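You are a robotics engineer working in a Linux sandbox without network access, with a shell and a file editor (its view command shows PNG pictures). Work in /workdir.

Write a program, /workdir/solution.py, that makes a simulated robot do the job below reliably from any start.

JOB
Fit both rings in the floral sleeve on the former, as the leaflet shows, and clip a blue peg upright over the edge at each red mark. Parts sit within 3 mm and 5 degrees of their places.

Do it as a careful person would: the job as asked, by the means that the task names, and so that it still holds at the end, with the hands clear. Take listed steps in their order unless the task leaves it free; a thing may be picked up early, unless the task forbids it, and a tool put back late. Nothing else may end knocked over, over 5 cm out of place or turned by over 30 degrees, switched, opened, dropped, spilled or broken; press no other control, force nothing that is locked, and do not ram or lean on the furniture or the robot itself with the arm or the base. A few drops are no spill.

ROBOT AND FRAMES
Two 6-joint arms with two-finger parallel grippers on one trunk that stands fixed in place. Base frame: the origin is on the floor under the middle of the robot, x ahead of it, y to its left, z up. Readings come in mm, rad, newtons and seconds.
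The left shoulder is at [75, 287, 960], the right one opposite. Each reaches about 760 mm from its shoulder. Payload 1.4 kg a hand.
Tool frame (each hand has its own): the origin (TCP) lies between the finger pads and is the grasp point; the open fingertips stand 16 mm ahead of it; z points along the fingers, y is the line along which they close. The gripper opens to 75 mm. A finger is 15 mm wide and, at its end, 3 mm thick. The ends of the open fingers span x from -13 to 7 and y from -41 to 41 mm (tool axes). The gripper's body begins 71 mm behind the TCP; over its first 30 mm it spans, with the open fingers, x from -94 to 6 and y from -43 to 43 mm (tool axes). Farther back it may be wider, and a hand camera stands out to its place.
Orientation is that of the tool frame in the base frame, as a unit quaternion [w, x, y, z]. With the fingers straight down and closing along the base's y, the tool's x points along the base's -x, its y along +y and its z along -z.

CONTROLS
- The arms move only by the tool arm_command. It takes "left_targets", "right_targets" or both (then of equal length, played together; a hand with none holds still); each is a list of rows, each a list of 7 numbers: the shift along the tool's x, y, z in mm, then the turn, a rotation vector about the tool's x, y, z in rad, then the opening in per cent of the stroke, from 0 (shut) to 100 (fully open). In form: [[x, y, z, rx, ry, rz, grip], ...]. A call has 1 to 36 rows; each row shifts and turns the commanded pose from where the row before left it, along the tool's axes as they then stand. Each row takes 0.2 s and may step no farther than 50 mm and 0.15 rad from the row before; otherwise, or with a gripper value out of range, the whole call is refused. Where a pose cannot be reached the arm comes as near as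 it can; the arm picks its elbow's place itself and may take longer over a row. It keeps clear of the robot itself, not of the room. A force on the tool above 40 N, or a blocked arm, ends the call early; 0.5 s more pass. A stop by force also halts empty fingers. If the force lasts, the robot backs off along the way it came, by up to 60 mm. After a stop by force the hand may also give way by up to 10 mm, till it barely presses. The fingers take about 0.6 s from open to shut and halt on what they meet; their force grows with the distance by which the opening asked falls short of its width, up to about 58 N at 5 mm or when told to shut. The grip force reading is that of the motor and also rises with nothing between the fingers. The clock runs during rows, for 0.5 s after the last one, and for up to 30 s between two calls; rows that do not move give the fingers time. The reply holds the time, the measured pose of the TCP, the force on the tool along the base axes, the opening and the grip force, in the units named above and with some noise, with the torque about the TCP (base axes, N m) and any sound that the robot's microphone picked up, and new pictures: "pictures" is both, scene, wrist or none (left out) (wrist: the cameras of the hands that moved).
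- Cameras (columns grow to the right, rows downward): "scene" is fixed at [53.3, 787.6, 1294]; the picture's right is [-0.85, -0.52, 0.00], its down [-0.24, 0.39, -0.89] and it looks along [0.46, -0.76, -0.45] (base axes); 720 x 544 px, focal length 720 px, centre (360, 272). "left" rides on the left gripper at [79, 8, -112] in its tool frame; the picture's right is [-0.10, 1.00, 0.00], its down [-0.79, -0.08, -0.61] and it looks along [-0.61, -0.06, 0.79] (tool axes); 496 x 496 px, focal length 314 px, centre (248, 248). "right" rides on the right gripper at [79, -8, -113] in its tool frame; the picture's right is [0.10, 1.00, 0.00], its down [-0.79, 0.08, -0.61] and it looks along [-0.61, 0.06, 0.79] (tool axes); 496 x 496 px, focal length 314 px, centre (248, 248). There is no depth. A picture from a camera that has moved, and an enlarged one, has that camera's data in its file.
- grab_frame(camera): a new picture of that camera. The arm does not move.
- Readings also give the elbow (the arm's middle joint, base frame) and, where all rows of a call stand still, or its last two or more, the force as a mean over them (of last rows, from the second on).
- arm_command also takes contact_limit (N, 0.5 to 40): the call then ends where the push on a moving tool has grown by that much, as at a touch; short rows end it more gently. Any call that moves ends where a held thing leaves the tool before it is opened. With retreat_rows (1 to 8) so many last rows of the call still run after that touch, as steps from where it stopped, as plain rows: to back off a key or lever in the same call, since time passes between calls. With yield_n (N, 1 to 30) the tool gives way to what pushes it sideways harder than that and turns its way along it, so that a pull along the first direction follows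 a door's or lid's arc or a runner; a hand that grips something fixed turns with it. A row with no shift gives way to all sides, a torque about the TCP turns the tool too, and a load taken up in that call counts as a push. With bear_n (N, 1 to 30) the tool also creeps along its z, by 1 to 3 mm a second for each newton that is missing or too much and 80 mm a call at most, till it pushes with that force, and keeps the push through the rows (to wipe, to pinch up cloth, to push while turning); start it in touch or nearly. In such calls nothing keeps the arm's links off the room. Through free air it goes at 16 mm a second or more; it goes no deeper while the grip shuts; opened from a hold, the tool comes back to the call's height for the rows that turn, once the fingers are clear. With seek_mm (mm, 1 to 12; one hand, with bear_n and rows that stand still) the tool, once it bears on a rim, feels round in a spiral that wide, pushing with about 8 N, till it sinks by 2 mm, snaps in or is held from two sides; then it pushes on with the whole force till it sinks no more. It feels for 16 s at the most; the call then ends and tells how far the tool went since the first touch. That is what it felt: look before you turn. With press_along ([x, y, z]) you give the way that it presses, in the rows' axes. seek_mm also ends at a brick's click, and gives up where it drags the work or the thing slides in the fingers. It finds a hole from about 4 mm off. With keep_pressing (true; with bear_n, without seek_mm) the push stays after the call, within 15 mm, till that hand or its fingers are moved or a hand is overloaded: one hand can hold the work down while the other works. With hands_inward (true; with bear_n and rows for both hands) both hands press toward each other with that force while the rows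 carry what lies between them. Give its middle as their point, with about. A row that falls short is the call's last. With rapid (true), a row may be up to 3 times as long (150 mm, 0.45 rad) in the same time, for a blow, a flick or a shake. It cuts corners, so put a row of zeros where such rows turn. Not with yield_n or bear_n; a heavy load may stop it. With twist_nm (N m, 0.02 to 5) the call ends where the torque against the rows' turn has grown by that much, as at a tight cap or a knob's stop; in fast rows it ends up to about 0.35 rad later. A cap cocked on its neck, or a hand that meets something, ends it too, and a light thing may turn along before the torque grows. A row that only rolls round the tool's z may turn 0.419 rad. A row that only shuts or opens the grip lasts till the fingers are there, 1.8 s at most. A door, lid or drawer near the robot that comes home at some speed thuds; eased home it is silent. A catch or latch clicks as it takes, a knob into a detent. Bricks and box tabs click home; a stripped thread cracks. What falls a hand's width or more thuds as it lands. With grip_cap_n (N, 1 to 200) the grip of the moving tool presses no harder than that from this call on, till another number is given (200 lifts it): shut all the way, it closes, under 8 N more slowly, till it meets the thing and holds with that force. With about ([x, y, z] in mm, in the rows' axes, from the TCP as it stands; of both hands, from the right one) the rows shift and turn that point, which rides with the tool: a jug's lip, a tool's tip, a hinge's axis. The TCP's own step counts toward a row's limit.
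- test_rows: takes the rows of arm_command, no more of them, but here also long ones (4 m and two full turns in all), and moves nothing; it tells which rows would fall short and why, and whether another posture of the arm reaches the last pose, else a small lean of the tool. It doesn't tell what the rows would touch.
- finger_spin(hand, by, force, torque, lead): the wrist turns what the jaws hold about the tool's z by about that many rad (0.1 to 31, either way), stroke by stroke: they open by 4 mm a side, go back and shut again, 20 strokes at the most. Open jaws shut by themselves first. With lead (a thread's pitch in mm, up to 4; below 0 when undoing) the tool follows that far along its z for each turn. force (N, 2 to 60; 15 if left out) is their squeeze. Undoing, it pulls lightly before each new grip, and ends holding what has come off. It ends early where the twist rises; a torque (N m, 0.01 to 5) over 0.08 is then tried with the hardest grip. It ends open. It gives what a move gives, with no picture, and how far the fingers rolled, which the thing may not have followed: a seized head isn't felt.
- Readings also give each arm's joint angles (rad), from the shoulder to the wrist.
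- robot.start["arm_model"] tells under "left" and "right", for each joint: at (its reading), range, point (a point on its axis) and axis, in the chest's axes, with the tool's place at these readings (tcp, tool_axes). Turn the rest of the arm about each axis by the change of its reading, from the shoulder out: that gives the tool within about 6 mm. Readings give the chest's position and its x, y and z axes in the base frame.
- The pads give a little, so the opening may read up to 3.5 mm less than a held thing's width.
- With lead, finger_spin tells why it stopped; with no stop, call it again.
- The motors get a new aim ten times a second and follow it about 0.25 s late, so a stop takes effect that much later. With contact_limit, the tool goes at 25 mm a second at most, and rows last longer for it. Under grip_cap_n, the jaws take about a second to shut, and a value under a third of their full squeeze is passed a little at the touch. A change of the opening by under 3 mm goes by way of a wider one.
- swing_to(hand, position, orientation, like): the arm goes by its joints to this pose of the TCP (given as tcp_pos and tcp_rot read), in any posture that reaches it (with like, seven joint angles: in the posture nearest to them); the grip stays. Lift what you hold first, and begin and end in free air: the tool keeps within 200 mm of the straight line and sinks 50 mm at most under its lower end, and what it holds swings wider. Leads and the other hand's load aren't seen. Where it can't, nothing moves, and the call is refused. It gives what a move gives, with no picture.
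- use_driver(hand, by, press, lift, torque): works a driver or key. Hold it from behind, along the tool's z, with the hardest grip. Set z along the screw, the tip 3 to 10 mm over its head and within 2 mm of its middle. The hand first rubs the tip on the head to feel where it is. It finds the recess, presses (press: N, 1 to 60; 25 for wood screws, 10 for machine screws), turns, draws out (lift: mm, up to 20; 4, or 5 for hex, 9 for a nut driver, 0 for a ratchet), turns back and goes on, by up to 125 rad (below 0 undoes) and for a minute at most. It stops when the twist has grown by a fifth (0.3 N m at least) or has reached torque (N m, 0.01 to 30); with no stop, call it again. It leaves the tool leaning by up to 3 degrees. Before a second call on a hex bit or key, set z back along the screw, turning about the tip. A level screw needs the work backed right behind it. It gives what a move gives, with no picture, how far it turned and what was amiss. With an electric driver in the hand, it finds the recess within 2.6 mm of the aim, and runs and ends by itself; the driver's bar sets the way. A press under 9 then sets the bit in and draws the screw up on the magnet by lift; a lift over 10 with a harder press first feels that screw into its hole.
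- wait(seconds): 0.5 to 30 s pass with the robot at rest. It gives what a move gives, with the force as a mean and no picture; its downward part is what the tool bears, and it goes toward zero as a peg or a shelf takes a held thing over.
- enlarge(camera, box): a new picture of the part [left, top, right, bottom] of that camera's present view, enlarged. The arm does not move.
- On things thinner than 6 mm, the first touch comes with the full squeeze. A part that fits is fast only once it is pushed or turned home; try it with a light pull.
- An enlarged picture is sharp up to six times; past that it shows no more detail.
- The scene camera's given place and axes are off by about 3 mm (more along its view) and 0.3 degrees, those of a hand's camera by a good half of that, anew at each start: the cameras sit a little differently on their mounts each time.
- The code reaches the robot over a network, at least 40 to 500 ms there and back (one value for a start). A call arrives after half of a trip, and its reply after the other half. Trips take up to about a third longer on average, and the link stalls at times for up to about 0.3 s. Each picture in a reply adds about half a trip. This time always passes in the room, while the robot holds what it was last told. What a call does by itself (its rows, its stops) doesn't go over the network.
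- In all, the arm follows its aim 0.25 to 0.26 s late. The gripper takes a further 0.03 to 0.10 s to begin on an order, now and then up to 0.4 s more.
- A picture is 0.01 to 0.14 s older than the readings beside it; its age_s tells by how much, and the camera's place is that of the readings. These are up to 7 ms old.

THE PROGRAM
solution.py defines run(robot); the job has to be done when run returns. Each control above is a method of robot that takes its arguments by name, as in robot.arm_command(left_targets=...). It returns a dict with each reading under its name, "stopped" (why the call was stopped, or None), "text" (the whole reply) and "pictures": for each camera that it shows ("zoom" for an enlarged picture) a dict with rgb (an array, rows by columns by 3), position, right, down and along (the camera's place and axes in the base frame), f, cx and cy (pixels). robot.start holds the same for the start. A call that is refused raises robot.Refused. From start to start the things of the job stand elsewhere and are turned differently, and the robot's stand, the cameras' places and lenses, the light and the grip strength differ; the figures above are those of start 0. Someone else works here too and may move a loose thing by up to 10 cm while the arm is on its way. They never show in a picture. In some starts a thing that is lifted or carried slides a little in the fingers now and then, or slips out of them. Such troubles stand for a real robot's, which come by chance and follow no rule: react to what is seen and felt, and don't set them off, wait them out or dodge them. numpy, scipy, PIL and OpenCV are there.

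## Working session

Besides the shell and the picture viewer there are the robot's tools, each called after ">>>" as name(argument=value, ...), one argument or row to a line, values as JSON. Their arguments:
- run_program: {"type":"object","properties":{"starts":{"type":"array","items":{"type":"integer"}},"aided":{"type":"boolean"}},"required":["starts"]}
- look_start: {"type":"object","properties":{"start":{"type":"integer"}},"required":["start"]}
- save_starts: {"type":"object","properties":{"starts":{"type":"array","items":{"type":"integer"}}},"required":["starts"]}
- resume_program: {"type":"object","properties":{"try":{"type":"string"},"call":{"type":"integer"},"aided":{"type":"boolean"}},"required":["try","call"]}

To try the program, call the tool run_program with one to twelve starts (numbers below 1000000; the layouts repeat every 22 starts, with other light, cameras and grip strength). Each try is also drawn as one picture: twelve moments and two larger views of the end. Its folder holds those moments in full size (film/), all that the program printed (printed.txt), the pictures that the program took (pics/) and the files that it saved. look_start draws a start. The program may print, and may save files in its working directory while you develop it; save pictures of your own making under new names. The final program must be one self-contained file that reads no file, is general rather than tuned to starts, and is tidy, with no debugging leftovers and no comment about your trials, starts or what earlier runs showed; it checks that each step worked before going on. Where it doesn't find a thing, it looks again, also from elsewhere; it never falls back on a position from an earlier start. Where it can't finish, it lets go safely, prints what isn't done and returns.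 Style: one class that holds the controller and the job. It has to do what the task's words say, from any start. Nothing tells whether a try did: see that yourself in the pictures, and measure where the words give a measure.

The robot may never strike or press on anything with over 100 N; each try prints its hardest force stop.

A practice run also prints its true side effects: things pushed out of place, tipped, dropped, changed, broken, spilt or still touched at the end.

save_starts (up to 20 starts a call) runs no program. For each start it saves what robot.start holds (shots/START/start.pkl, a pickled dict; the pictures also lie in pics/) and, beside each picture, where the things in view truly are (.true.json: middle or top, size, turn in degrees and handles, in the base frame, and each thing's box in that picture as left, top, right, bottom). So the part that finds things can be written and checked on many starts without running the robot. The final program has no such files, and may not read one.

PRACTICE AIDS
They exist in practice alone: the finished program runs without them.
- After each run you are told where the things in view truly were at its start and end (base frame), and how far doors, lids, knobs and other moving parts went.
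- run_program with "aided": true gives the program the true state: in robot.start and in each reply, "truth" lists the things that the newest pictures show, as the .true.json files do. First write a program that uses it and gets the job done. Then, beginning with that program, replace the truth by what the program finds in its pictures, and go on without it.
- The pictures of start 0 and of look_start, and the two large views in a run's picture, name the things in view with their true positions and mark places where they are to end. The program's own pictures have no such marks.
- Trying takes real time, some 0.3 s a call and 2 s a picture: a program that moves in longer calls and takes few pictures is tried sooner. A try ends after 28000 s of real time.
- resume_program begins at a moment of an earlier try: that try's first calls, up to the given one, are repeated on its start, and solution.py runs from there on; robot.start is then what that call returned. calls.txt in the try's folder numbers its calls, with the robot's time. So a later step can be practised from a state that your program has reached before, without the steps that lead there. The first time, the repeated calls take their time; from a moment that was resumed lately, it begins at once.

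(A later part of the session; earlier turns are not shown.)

View /workdir/m0.png

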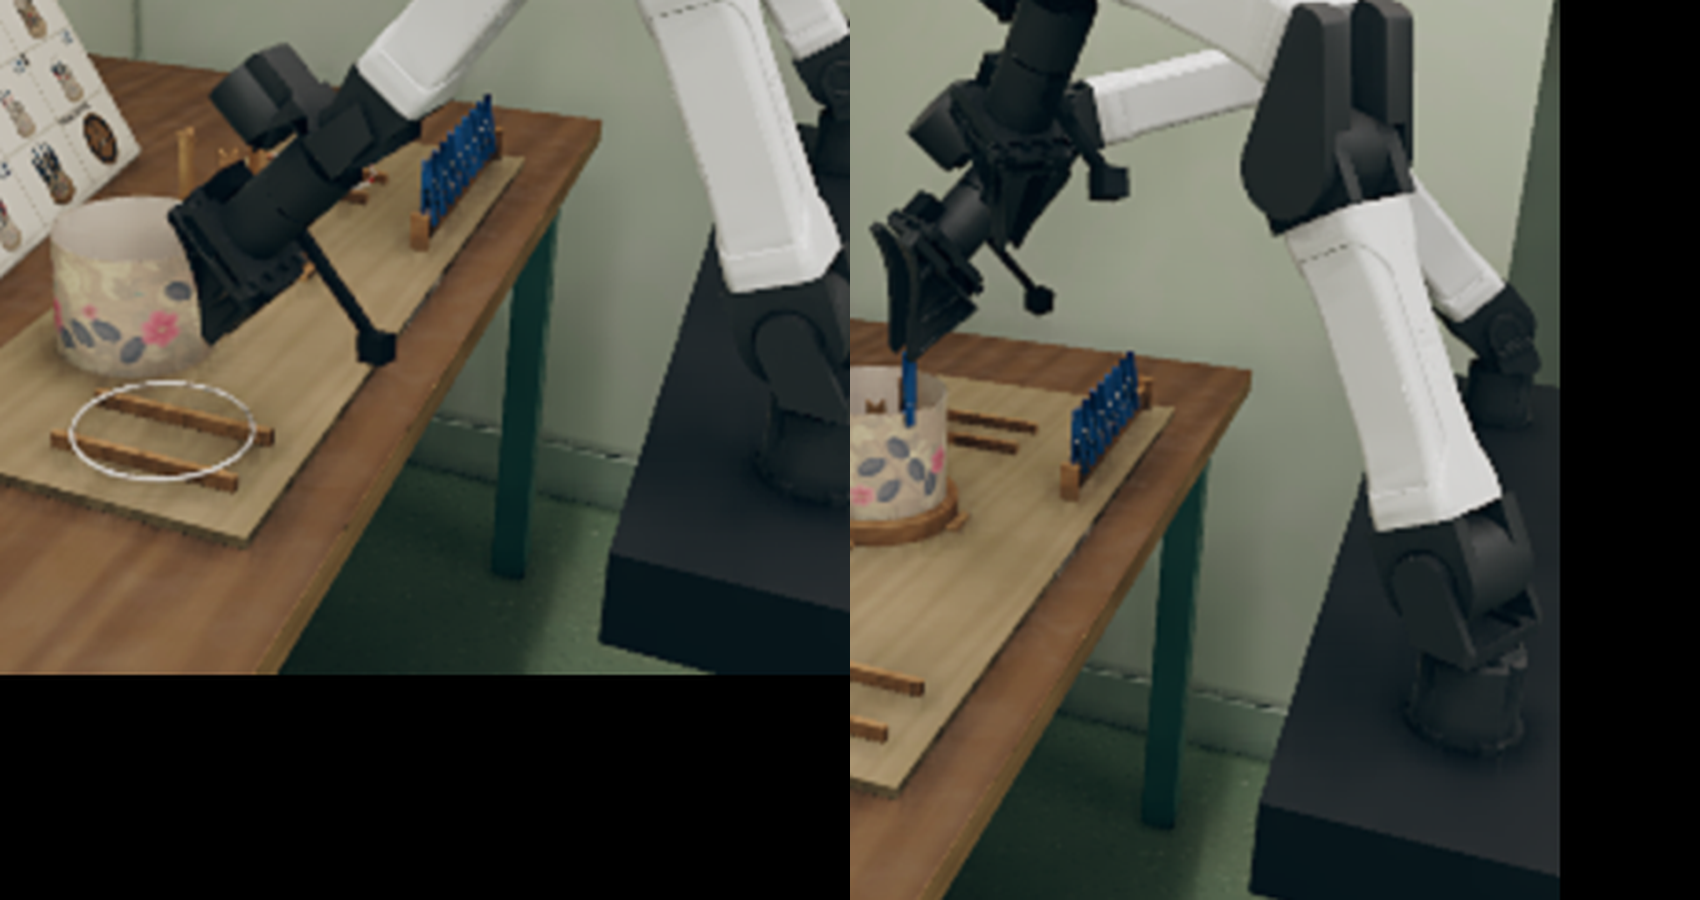

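```bash
cd /workdir && ls -la && wc -l *.py && cat kit.py
```

```text
total 2868
drwxr-xr-x  7 agent agent    4096 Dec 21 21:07 .
drwxr-xr-x 22 root  root     4096 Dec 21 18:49 ..
-rw-r--r--  1 agent agent    3140 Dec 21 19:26 arm.py
-rw-r--r--  1 agent agent    1910 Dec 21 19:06 base.py
-rw-r--r--  1 agent agent     533 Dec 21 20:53 build.py
-rw-r--r--  1 agent agent   18562 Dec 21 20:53 core.py
-rw-r--r--  1 agent agent     813 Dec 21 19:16 dbg.py
-rw-r--r--  1 agent agent    3040 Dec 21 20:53 dev.py
-rw-r--r--  1 agent agent    1550 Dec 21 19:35 em.py
-rw-r--r--  1 agent agent    2934 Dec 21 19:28 exp1.py
-rw-r--r--  1 agent agent    1481 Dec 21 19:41 exp2.py
-rw-r--r--  1 agent agent    1214 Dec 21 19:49 exp3.py
-rw-r--r--  1 agent agent    1972 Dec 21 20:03 exp4.py
-rw-r--r--  1 agent agent    1058 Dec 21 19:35 fing.py
-rw-r--r--  1 agent agent     774 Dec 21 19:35 fing2.py
-rw-r--r--  1 agent agent    1138 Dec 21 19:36 fing3.py
-rw-r--r--  1 agent agent    2024 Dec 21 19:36 fing4.py
-rw-r--r--  1 agent agent     280 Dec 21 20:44 fm.pkl
-rw-r--r--  1 agent agent    2131 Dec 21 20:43 fm.py
-rw-r--r--  1 agent agent    2933 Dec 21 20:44 fm2.py
-rw-r--r--  1 agent agent     911 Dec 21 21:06 fr.py
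-rw-r--r--  1 agent agent    4522 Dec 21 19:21 geo.py
-rw-r--r--  1 agent agent     558 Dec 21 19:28 j.py
-rw-r--r--  1 agent agent   16246 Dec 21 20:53 job.py
-rw-r--r--  1 agent agent    1852 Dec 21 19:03 kin.py
-rw-r--r--  1 agent agent    6510 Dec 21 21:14 kit.py
-rw-r--r--  1 agent agent     934 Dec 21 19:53 leaf.py
-rw-r--r--  1 agent agent     801 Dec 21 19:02 lib.py
-rw-r--r--  1 agent agent       0 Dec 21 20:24 log.txt
-rw-r--r--  1 agent agent  738202 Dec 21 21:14 m0.png
-rw-r--r--  1 agent agent 1109782 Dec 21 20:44 m1.png
-rw-r--r--  1 agent agent     151 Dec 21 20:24 m1.py
-rw-r--r--  1 agent agent     814 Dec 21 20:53 m2.py
-rw-r--r--  1 agent agent    3102 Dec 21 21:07 m3.py
-rw-r--r--  1 agent agent     464 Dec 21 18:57 mont.py
-rw-r--r--  1 agent agent     516 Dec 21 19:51 montf.py
drwxr-xr-x  2 agent agent    4096 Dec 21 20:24 old
-rw-r--r--  1 agent agent    1621 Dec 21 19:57 pegm.py
-rw-r--r--  1 agent agent    6758 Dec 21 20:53 pegs.py
drwxr-xr-x  2 agent agent    4096 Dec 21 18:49 pics
-rw-r--r--  1 agent agent    1181 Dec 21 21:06 plot.py
-rw-r--r--  1 agent agent    1291 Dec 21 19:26 reach.py
-rw-r--r--  1 agent agent    1005 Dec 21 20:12 reach2.py
drwxr-xr-x 18 agent agent    4096 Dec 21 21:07 runs
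drwxr-xr-x 24 agent agent    4096 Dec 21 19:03 shots
-rw-r--r--  1 agent agent  831123 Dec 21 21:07 solution.py
drwxr-xr-x  3 agent agent    4096 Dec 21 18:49 start0
-rw-r--r--  1 agent agent     873 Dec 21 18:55 summ.py
-rw-r--r--  1 agent agent    1432 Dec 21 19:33 sv.py
-rw-r--r--  1 agent agent    2274 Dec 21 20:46 turnreach.py
-rw-r--r--  1 agent agent   22226 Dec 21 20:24 vis.py
    66 arm.py
    35 base.py
    10 build.py
   353 core.py
    16 dbg.py
    50 dev.py
    23 em.py
    40 exp1.py
    24 exp2.py
    24 exp3.py
    31 exp4.py
    17 fing.py
    15 fing2.py
    19 fing3.py
    36 fing4.py
    39 fm.py
    43 fm2.py
    16 fr.py
    67 geo.py
    10 j.py
   288 job.py
    40 kin.py
   125 kit.py
    20 leaf.py
    20 lib.py
     4 m1.py
    17 m2.py
    56 m3.py
    10 mont.py
    10 montf.py
    30 pegm.py
   127 pegs.py
    14 plot.py
    28 reach.py
    17 reach2.py
  1546 solution.py
    13 summ.py
    19 sv.py
    44 turnreach.py
   474 vis.py
  3836 total
from arm import *
from itertools import product

# ---------------------------------------------------------------- the kit
# The board's frame lies on its top face, in the middle of the former's nest. Lengths are in mm.

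RING = 71.5                      # radius of both rings, to the middle of the wire
SLEEVE, SLEEVE_HEIGHT = 75.0, 110.0
LEDGE, STEP_TOP, POST_TOP = 22.0, 30.0, 135.2
RIM = LEDGE + SLEEVE_HEIGHT
HUB, HUB_TOP = 20.0, 12.5
MARKS = (20 + 40 * np.arange(9)) * DEG
PLAIN_REST, SPOKED_REST = np.array([-105, 345, 15.5]), np.array([-5, -240, 15.5])
PEG_SLOTS = [np.array([-175.2, -136.0 - 31 * k, 57.0]) for k in range(9)]
PEG_JAW, PEG_HANDLE = 40.0, 33.0               # from the pivot to either end
PEG_ON_RAIL, PEG_OPEN = 9.7 * DEG, 14.5 * DEG  # angles between its halves
PEG_GRIP, PEG_RISE = 19.0, 25.0                # from the pivot up to the pinch, and down to the clipped edge
SEAT = 130.4                                   # height of the spoked ring's wire in the notches
CORNER = np.array([6.5, 0, 16.0])              # the lowest point of leaning fingers, in the tool's frame


def board_solids():
    solids = [block([-55, 0, -6], [320, 860, 12], pitch=10), block([-177.3, -260, 16], [4.2, 300, 32], pitch=8)]
    solids += [block([94, 0, 3], [10, 39.6, 6], pose(yaw=k * np.pi / 2)) for k in range(4)]
    for side in (-1, 1):
        solids += [block([x, y + 35 * side, 6.8], [159.6, 7.8, 13.6], pitch=6) for x, y, _ in (PLAIN_REST, SPOKED_REST)]
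        solids.append(block([-177.8, -260 + 154 * side, 20], [19.6, 7.6, 40], pitch=3))
    return solids


def former_solids(posts=True):
    solids = [drum(0, LEDGE - 1.2, 87.9), drum(LEDGE, STEP_TOP, 69, 66.2)]
    for k in range(3 * posts):
        place = pose(yaw=k * 120 * DEG)
        solids.append(block([42, 0, 76.5], [9.4, 17.5, 93], place))
        for side in (-1, 1):
            horn = [(0, 123), (0, 128), (7.1, POST_TOP), (8.75, POST_TOP), (8.75, 123)]
            solids.append(hull(apply(place, [[x, side * y, z] for y, z in horn for x in (37.3, 46.7)]), pitch=3))
    return solids


def ring_solids(spoked):
    """A ring about the middle of its wire; the spoked one has a hub and red marks."""
    angles = np.arange(0, 360, 2.5) * DEG
    if not spoked:
        return [wire(RING * spoke(angles), spoke(angles + np.pi / 2))]
    angles = angles[np.abs(wrap(angles - MARKS[0], 40 * DEG)) > 5.5 * DEG]
    solids = [wire(RING * spoke(angles), spoke(angles + np.pi / 2)), drum(-1.5, HUB_TOP, HUB, pitch=3)]
    for side in (-1, 1):
        solids.append(paint(RING * spoke(MARKS + side * 4.3 * DEG), side * spoke(MARKS + np.pi / 2)))
    radii = np.arange(23, 69, 3.0)[:, None]
    solids += [wire(radii * way, 0 * radii + way) for way in spoke(np.arange(3) * 120 * DEG)]
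    return solids


def sleeve_solids():
    """The sleeve about the middle of its lower edge."""
    return [drum(0, SLEEVE_HEIGHT, SLEEVE - 0.2, hollow=True, pitch=3)]


def peg_solids(gape, pitch=3.0):
    """A peg about its pivot: z up along the line between its halves, x across them."""
    half = [(0, -PEG_JAW), (3.5, -PEG_JAW), (6.2, 7 - PEG_JAW), (6.2, PEG_HANDLE), (4.0, PEG_HANDLE), (0, 0)]
    corners = np.array([[x, y, z] for x, z in half for y in (-4.5, 4.5)]) @ turn(Y * -gape / 2).T
    return [hull(corners * [side, 1, 1], BLUE, pitch, creases=False) for side in (-1, 1)]


def racked_peg(slot):
    return pose(PEG_SLOTS[slot], turn(Y * PEG_ON_RAIL / 2))


def hand_body(width):
    """The fingers, the gripper, the wrist and the camera as solids, in the tool's frame."""
    parts = [((-44, 0, -86), (100, 86, 30)), ((-44, 0, -170), (76, 76, 140)), ((40, 0, -118), (100, 38, 30))]
    solids = [block(middle, size, drawn=False) for middle, size in parts]
    tip = list(product((6.5, -10), (0, 4), (16,)))
    neck = list(product((6.5, -31), (0, 8), (-10,)))
    root = list(product((12, -66), (0, 22), (-58,))) + list(product((6,), (0, 22), (-71,)))
    for side in (-1, 1):
        for part in (tip + neck, neck + root):
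            solids.append(hull((np.array(part) + Y * width / 2) * [1, side, 1], drawn=False))
    return solids


def hand_solids(width):
    """What a hand hides from a camera, in the tool's frame."""
    solids = [block([-42, 0, -82], [106, 130, 62], drawn=False), block([-44, 0, -200], [70, 70, 180], drawn=False)]
    tip = [(4.5, -1, 16.5), (-9, -1, 16.5), (4.5, 5.5, 16.5), (-9, 5.5, 16.5)]
    neck = [(6.5, -1, -10), (-31, -1, -10), (6.5, 8.5, -10), (-31, 8.5, -10)]
    root = [(13, -1, -58), (-66, -1, -58), (13, 23, -58), (-66, 23, -58)]
    for side in (-1, 1):
        for part in (tip + neck, neck + root):
            solids.append(hull([[x, side * (width / 2 + y), z] for x, y, z in part], drawn=False))
    return solids


def finger_contours(width):
    """The fingers' outline as their own camera sees it, in the tool's frame."""
    pieces = [((-9.8, 0.6, 13.4), (-22.8, 0.85, -1.6), -Y), ((-22.8, 0.85, -1.6), (-45, 1.65, -31.8), -Y),
              ((3.2, 5.1, 13.4), (5.2, 7.1, -7.6), Y), ((6.2, 7.7, -13.6), (10.2, 17, -46.6), Y),
              ((3.2, -0.2, 14.9), (-8.8, 0.4, 14.9), Z - Y)]
    return [contour((a + Y * width / 2) * mirror, (b + Y * width / 2) * mirror, out * mirror, DARK)
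            for a, b, out in pieces for mirror in ([1, 1, 1], [1, -1, 1])]


def hand_points(width):
    """Points on the fingers, the gripper's body, the wrist and the camera, in the tool's frame."""
    ribs = [((6.5, 0, 16), (6.5, 0, -10)), ((6.5, 4, 16), (6.5, 8, -10)), ((6.5, 8, -10), (12, 22, -58)),
            ((6.5, 0, -10), (12, 0, -58)), ((-10, 4, 16), (-66, 22, -58))]
    fingers = np.concatenate([np.linspace(a, b, 7) for a, b in ribs]) + Y * width / 2
    body = list(product((-94, -60, -27, 6), (-43, -15, 15, 43), (-71, -101)))
    wrist = [(-44, 0, z) + 38 * spoke(k * np.pi / 4) for k in range(8) for z in (-135, -170, -205)]
    return np.r_[fingers, fingers * [1, -1, 1], body, wrist]


def pinch(point, heading, tilt):
    """The tool's pose with the fingers' lowest corner at the point."""
    return pose(point, tool_axes(heading, tilt)) @ pose(-CORNER)


def rim_pinch(radius, height, depth, heading, side, tilt):
    """A pinch across a round edge, that deep; side 1 has the edge's middle on the right, -1 on the left."""
    ahead = depth * (1 / np.tan(max(84 * DEG - tilt, 0.2)) - 1 / np.tan(max(tilt, 0.5))) / 2
    point = radius * spoke(heading + side * np.pi / 2) + ahead * spoke(heading) + Z * (height - depth)
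    return pinch(point, heading, tilt)
```

```bash
cd /workdir && cat core.py
```

```text
from kit import *

HANDS = ('left', 'right')
STROKE = 75.0
FRICTION = np.array([5, 13, 10, 10, 5.5, 4.5]) * 1e-3    # how far each joint trails its command, rad
ROUGHNESS = np.array([2, 2.5, 4, 2, 1.5, 1.5]) * 1e-3    # how exactly a joint can be set, rad
PLAY = np.array([4, 1, 1, 1, 2, 2]) * 1e-3               # half the play between motor and link, rad
JOINT_SETS = [np.array(s, bool) for s in product((0, 1), repeat=6)][1:]
BOARD_HEIGHT = 750.0                                     # a first guess at a table top; the pictures correct it
NAMES = {'plain': 'plain ring', 'sleeve': 'sleeve', 'spoked': 'spoked ring'}
STATION = 140 * DEG                                      # where on the edge the pegs are put on


class Trouble(Exception):
    """A step did not work."""


def other(hand):
    return HANDS[hand == 'left']


def found(item, share=0.7, count=25):
    return item.seen >= count and item.share >= share


class Job:
    def __init__(self, robot):
        self.robot = robot
        self.readings = dict(robot.start)
        self.board = np.eye(4)
        self.world = {}
        self.arms = {}
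        for hand in HANDS:
            chain = calibrate_chain(make_chain(robot.start, hand))
            self.arms[hand] = Rec(chain=chain, q=chain.at, aim=chain.at, lag=np.outer(FRICTION, [-1, 1]),
                                  way=np.zeros(6), play=np.zeros(6), travel=np.zeros(6), grip=100.0,
                                  sightings=[], held=None, load=None, lens=make_view(robot.start['pictures'][hand]))
        self.note(robot.start)
        for arm in self.arms.values():
            arm.mount = inv(forward(arm.chain, arm.q)[0]) @ arm.lens.pose

    # ------------------------------------------------------------ readings and their errors

    def note(self, reply):
        """Takes in a reply; the joint readings are sharpened with the tool's finer position."""
        self.readings.update(reply)
        for hand, arm in self.arms.items():
            q = np.array(self.readings[hand + '_joint angles'])[JOINTS]
            w, x, y, z = self.readings[hand + '_tcp_rot']
            read = pose(self.readings[hand + '_tcp_pos'], Rotation.from_quat([x, y, z, w]).as_matrix())
            tool, jacobian = forward(arm.chain, q)
            weight = 1 / spread(0.12, 0.05)
            a = jacobian * weight[:, None]
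            q = q + np.linalg.solve(a.T @ a + np.eye(6) / 0.5e-3 ** 2, a.T @ (offset(read, tool) * weight))
            change = q - arm.q
            arm.play = np.clip(arm.play + change / PLAY, -1, 1)
            arm.travel = arm.travel + np.where(np.abs(change) > 0.8e-3, np.abs(change), 0)
            arm.q = q
        return reply

    def width(self, hand):
        return self.readings[hand + '_grip_width']

    def posture(self, hand, q, play=None):
        """The tool's pose as read (board frame), and the terms in which the reading's error is modelled."""
        arm = self.arms[hand]
        tool, jacobian = forward(arm.chain, q)
        base = carry(tool[:3, 3] - arm.chain.points[0])
        own = np.kron(np.eye(2), tool[:3, :3])
        load = (carry(tool[:3, :3] @ [-44, 0, -120]) @ jacobian)[2] / 500
        terms = np.c_[jacobian * 2.5 * DEG, base * spread(15, 2), own * spread(3, 1), jacobian * load * DEG,
                      jacobian * (q - arm.chain.at) * 0.7 * DEG, jacobian * PLAY * (arm.play if play is None else play)]
        to_board = np.kron(np.eye(2), self.board[:3, :3].T)
        return Rec(q=q, pose=inv(self.board) @ tool, terms=to_board @ terms, jacobian=to_board @ jacobian,
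                   travel=arm.travel + np.abs(q - arm.q))

    @staticmethod
    def stacked(postures):
        return Rec(**{key: np.array([vars(p)[key] for p in postures]) for key in ('q', 'terms', 'jacobian', 'travel')})

    @staticmethod
    def kinship(a, b):
        """Covariance of the reading errors between two stacks of postures."""
        near = np.exp(-0.5 * ((a.q[:, None] - b.q) ** 2).sum(2) / 0.6 ** 2)
        recent = np.exp(-np.abs(a.travel[:, None] - b.travel) / 0.02) * (0.3 * PLAY) ** 2
        out = (a.jacobian[:, None] * recent[:, :, None]) @ b.jacobian.transpose(0, 2, 1)
        out = (out + near[:, :, None, None] * doubt(1.5, 0.3)).transpose(0, 2, 1, 3).reshape(6 * len(a.q), -1)
        return out + a.terms.reshape(len(out), -1) @ b.terms.reshape(6 * len(b.q), -1).T

    def learn(self, hand, tool, point, unsure):
        """Adds a sighting of where the tool truly is, with the covariance that it has about that point."""
        arm = self.arms[hand]
        here = self.posture(hand, arm.q)
        lever = carry(tool[:3, 3] - point)
        here.error, here.doubt = offset(tool, here.pose), lever @ unsure @ lever.T + doubt(0.1, 0.03)
        if len(arm.sightings) >= 40:
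            qs = np.array([s.q for s in arm.sightings] + [arm.q])
            gaps = np.linalg.norm(qs[:, None] - qs, axis=2) + np.tril(np.full((len(qs),) * 2, 99.0))
            del arm.sightings[gaps.min(1)[:-4].argmin()]
        arm.sightings.append(here)
        arm.stack = self.stacked(arm.sightings)
        arm.precision = np.linalg.inv(self.kinship(arm.stack, arm.stack) + block_diag(*[s.doubt for s in arm.sightings]))
        arm.weights = arm.precision @ np.concatenate([s.error for s in arm.sightings])

    def truly(self, hand, here):
        arm = self.arms[hand]
        return nudge(here.pose, self.kinship(self.stacked([here]), arm.stack) @ arm.weights) if arm.sightings else here.pose

    def tool(self, hand):
        """The tool's true pose in the board's frame."""
        return self.truly(hand, self.posture(hand, self.arms[hand].q))

    def tool_doubt(self, hand, point):
        """The covariance of the tool's pose, about that point."""
        arm = self.arms[hand]
        here = self.posture(hand, arm.q)
        unsure = self.kinship(self.stacked([here]), self.stacked([here]))
        if arm.sightings:
            link = self.kinship(self.stacked([here]), arm.stack)
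            unsure = unsure - link @ arm.precision @ link.T
        lever = carry(point - self.truly(hand, here)[:3, 3])
        return lever @ unsure @ lever.T

    def solve(self, hand, goal, rounds=2):
        """Joint readings at which the tool truly stands at the goal, with the reach and joint room to spare."""
        chain = self.arms[hand].chain
        read = goal
        for _ in range(rounds):
            here = self.posture(hand, inverse(chain, self.board @ read)[0], np.zeros(6))
            read = goal @ inv(self.truly(hand, here)) @ here.pose
        return inverse(chain, self.board @ read)

    # ------------------------------------------------------------ planning

    def shoulder(self, hand):
        return apply(inv(self.board), self.arms[hand].chain.points[0])

    def reaches(self, hand, *goals, spare=9.0):
        for goal in goals:
            _, reach, room = self.solve(hand, goal, 1)
            if reach < spare or room < spare / 200:
                return False
        return True

    def leaned(self, hand, goal, pivot):
        """The goal, with the fingers tipped up about the pivot no more than the arm's reach asks for."""
        for extra in np.arange(0, 20, 1.0) * DEG:
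            result = about(pivot, -goal[:3, 1] * extra) @ goal
            if self.reaches(hand, result, spare=7):
                return result
        raise Trouble('a place is out of reach')

    def clearance(self, hand, tool, width, *touched):
        """How near the hand comes there to the table and to the things that it is not meant to touch."""
        camera = self.arms[hand].mount[:3, 3] + list(product((-11, 11), repeat=3))
        points = apply(tool, np.r_[hand_points(width), camera])
        return min([points[:, 2].min() + 12] + [gap(item, points) for name, item in self.world.items()
                                                 if name not in touched])

    def vantage(self, hand, target, aside=0.0, distance=330.0, dip=40 * DEG):
        """A pose from which the hand's camera sees the target, below its fingers."""
        heading = bearing(target - self.shoulder(hand)) + aside
        axes = tool_axes(heading, 65 * DEG - dip)
        for far in np.arange(distance, 700, 15):
            eye = target + far * (np.sin(dip) * Z - np.cos(dip) * spoke(heading))
            goal = pose(eye - axes @ self.arms[hand].mount[:3, 3], axes)
            if self.reaches(hand, goal, spare=20):
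                return goal
        raise Trouble('no place to look from')

    # ------------------------------------------------------------ moving

    def send(self, hand, aims, rest=0, **options):
        """Commands these joint angles, a row or more each, then rests for some rows."""
        arm = self.arms[hand]
        rows, aims, last = [], list(aims), forward(arm.chain, arm.aim)[0]
        while aims:
            here = forward(arm.chain, aims[0])[0]
            step = inv(last) @ here
            row = np.r_[step[:3, 3], rotvec(step[:3, :3]), arm.grip]
            if np.linalg.norm(row[:3]) > 49 or np.linalg.norm(row[3:6]) > 0.148:
                aims.insert(0, (arm.aim + aims[0]) / 2)
            else:
                rows.append(row)
                last, arm.aim = here, aims.pop(0)
        rows += [np.r_[np.zeros(6), arm.grip]] * rest
        for part in np.array_split(np.array(rows), (len(rows) + 35) // 36):
            reply = self.note(self.robot.arm_command(**{hand + '_targets': part.tolist()}, **options))
            self.debug_send(hand, len(part))
            if reply['stopped']:
                self.debug('STOP', reply['text'])
                self.swing(hand, arm.q)
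                raise Trouble(f'the {hand} arm was stopped: {reply["stopped"]}')

    def swing(self, hand, q):
        """Goes to these joint angles by swing_to, which also fixes what the arm is commanded to."""
        arm = self.arms[hand]
        goal = forward(arm.chain, q)[0]
        x, y, z, w = Rotation.from_matrix(goal[:3, :3]).as_quat()
        self.note(self.robot.swing_to(hand=hand, position=goal[:3, 3].tolist(), orientation=[w, x, y, z],
                                      like=np.insert(q, 2, 0.0).tolist()))
        arm.aim = q

    def follow(self, hand, way_points, pace, rest=0):
        """Runs through joint way points, leading each joint by its friction; pace is mm a row."""
        arm = self.arms[hand]
        began, last, lead, aims = arm.q, arm.q, arm.aim - arm.q, []
        for q in way_points:
            change = q - last
            going = np.abs(change) > 0.3e-3
            arm.way = np.where(going, np.sign(change), arm.way)
            lead = np.where(going, arm.lag[np.arange(6), (change > 0).astype(int)], lead)
            count = int(np.linalg.norm((forward(arm.chain, q)[1] @ change)[:3]) / pace * 0.9) + 1
            aims += [np.clip(last + change * (k + 1) / count + lead, *arm.chain.limits.T) for k in range(count)]
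            last = q
        self.send(hand, aims, rest)
        return arm.q - began

    def go(self, hand, *goals, pace=42.0):
        """Moves along straight lines through the goals."""
        last, way_points = self.tool(hand), []
        for goal in goals:
            step = offset(goal, last)
            count = int(max(np.linalg.norm(step[:3]) / 42, np.linalg.norm(step[3:]) / 0.125)) + 1
            way_points += [self.solve(hand, nudge(last, step * (k + 1) / count))[0] for k in range(count)]
            last = goal
        self.debug_go(hand, goals)
        self.follow(hand, way_points, pace)

    def rise(self, hand, height, pace=12.0):
        """Moves straight up or down with the three joints that work in the arm's upright plane."""
        arm = self.arms[hand]
        tool = self.tool(hand)
        heights = np.linspace(0, height, int(abs(height) / pace) + 2)
        qs = np.array([self.solve(hand, raised(tool, h))[0] for h in heights])
        self.follow(hand, arm.q + (qs[1:] - qs[0]) * [0, 1, 1, 1, 0, 0], pace)

    def settle(self, hand, goal, within, point=(0, 0, 0), axes=np.eye(3), tries=5):
        """Brings a point of the tool to its goal by small moves of few joints; within is a spread along the axes."""
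        arm = self.arms[hand]
        scale = np.kron(np.eye(2), axes.T) / within[:, None]
        for attempt in range(tries + 1):
            tool = self.tool(hand)
            error = scale @ offset(goal @ pose(point), tool @ pose(point))
            if np.abs(error).max() < 1 or attempt == tries:
                self.debug_settled(hand, attempt, error * within)
                return np.abs(error).max() < 1
            rates = scale @ carry(tool[:3, :3] @ point) @ self.posture(hand, arm.q).jacobian
            options = []
            for used in JOINT_SETS:
                change = np.zeros(6)
                a = rates[:, used]
                change[used] = np.linalg.solve(a.T @ a + np.eye(used.sum()) / 0.1 ** 2, a.T @ error)
                rough = ROUGHNESS * used * np.where(change * arm.way < 0, 0.5, 0.35)
                options.append((((error - rates @ change) ** 2).sum() + ((rates * rough) ** 2).sum(), change))
            change = min(options, key=lambda option: option[0])[1]
            change += PLAY * (np.sign(change) - arm.play) * (change != 0) * [1, 0, 0, 0, 0, 0]
            done = self.follow(hand, [arm.q + change], pace=8.0)
            side = (np.arange(6), (change > 0).astype(int))
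            short = np.clip(change - done, -4e-3, 4e-3) * (np.abs(change) > 0.3e-3)
            arm.lag[side] = np.clip(arm.lag[side] + 0.4 * short, -2.2 * FRICTION, 2.2 * FRICTION)
            self.debug_settle(hand, error, change, done)

    def set_grip(self, hand, width, **options):
        self.arms[hand].grip = float(np.clip(100 * width / STROKE, 0, 100))
        self.send(hand, [], 1, **options)

    # ------------------------------------------------------------ looking

    def snap(self, hand, point=None, size=None):
        """A new picture of that hand's camera; with a point, enlarged to show that size around it."""
        if point is None:
            return make_view(self.note(self.robot.grab_frame(camera=hand))['pictures'][hand])
        arm = self.arms[hand]
        camera = self.tool(hand) @ arm.mount
        half = np.clip(arm.lens.f * size / 2 / apply(inv(camera), point)[2], arm.lens.size.min() / 12, arm.lens.size.min() / 2)
        middle = np.clip(project(arm.lens, camera, point), half, arm.lens.size - half)
        box = [int(n) for n in np.r_[middle - half, middle + half]]
        return make_view(self.note(self.robot.enlarge(camera=hand, box=box))['pictures']['zoom'])

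    def camera(self, hand):
        """That hand's camera as expected, with what rides in front of it."""
        arm = self.arms[hand]
        place = self.tool(hand) @ arm.mount
        screens = [thing(hand_solids(self.width(hand)), np.eye(4))] + [arm.load] * (arm.held is not None)
        return Rec(pose=place, doubt=self.tool_doubt(hand, place[:3, 3]) + doubt(0.5, 0.15),
                   screens=[reframed(s, inv(arm.mount)) for s in screens])

    def carried(self, hand):
        """What that hand holds, in the board's frame."""
        return reframed(self.arms[hand].load, self.tool(hand))

    def match(self, hand, view, camera, things):
        """Fits the named things to a picture; the other things only hide."""
        screens = [item for name, item in self.world.items() if name not in things]
        screens.append(thing(hand_solids(self.width(other(hand)) + 2), self.tool(other(hand))))
        result = fit(view, camera, list(things.values()), screens)
        result.things = dict(zip(things, result.things))
        return result

    def look(self, hand, point=None, size=None, view=None):
        """Takes a picture and learns from it where the hands, the things and what is held truly are."""
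        arm = self.arms[hand]
        view = view or self.snap(hand, point, size)
        things = {name: moved(item, item.pose, item.doubt + item.slack) for name, item in self.world.items()}
        result = self.match(hand, view, self.camera(hand), things)
        self.debug_look(hand, view, result)
        result.view, result.good = view, result.score > 0.42
        if result.good:
            self.learn(hand, result.camera.pose @ inv(arm.mount), result.camera.pose[:3, 3], result.camera.doubt)
        for name, item in result.things.items():
            if result.good and found(item, 0.55):
                self.world[name] = item
            else:
                self.world[name].seen, self.world[name].share = item.seen, item.share * result.good
        result.camera.doubt = np.zeros((6, 6))
        result.camera.screens = result.camera.screens[:1]
        for holder in HANDS:
            if self.arms[holder].held is not None and (result.good or holder == hand):
                self.track(holder, hand, result)
        return result

    def track(self, holder, hand, result):
        """Finds what a hand holds in a picture, and shares out the news between the hand's pose and its hold."""
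        arm = self.arms[holder]
        load = self.carried(holder)
        load.doubt = load.doubt + load.slack
        if holder == hand:
            camera = moved(result.camera, self.tool(hand) @ arm.mount)
            before = load.doubt
        else:
            camera = result.camera
            before = load.doubt + self.tool_doubt(holder, load.pose[:3, 3]) + doubt(0.2, 0.1)
        outcome = self.match(hand, result.view, camera, {'load': moved(load, load.pose, before)})
        self.debug_look(hand, result.view, outcome, load)
        seen = outcome.things['load']
        if found(seen, 0.55):
            if holder != hand:
                self.learn(holder, seen.pose @ inv(arm.load.pose), seen.pose[:3, 3], seen.doubt + load.doubt)
                gain = load.doubt @ np.linalg.inv(before)
                seen.doubt = load.doubt - gain @ (before - seen.doubt) @ gain.T
            arm.load = reframed(seen, inv(self.tool(holder)))
        arm.load.seen, arm.load.share = seen.seen, seen.share

    def calibrate_camera(self, hand, view):
        """Finds where the camera sits on its mount from the open fingers in its picture."""
        arm = self.arms[hand]
        camera = Rec(pose=arm.mount, doubt=doubt(2.5, 0), screens=[])
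        result = fit(view, camera, [thing(finger_contours(self.width(hand)), np.eye(4))])
        self.debug('mount', hand, result.camera.pose[:3, 3], arm.mount[:3, 3], result.score)
        if found(result.things[0]):
            arm.mount = result.camera.pose
        return found(result.things[0])
```

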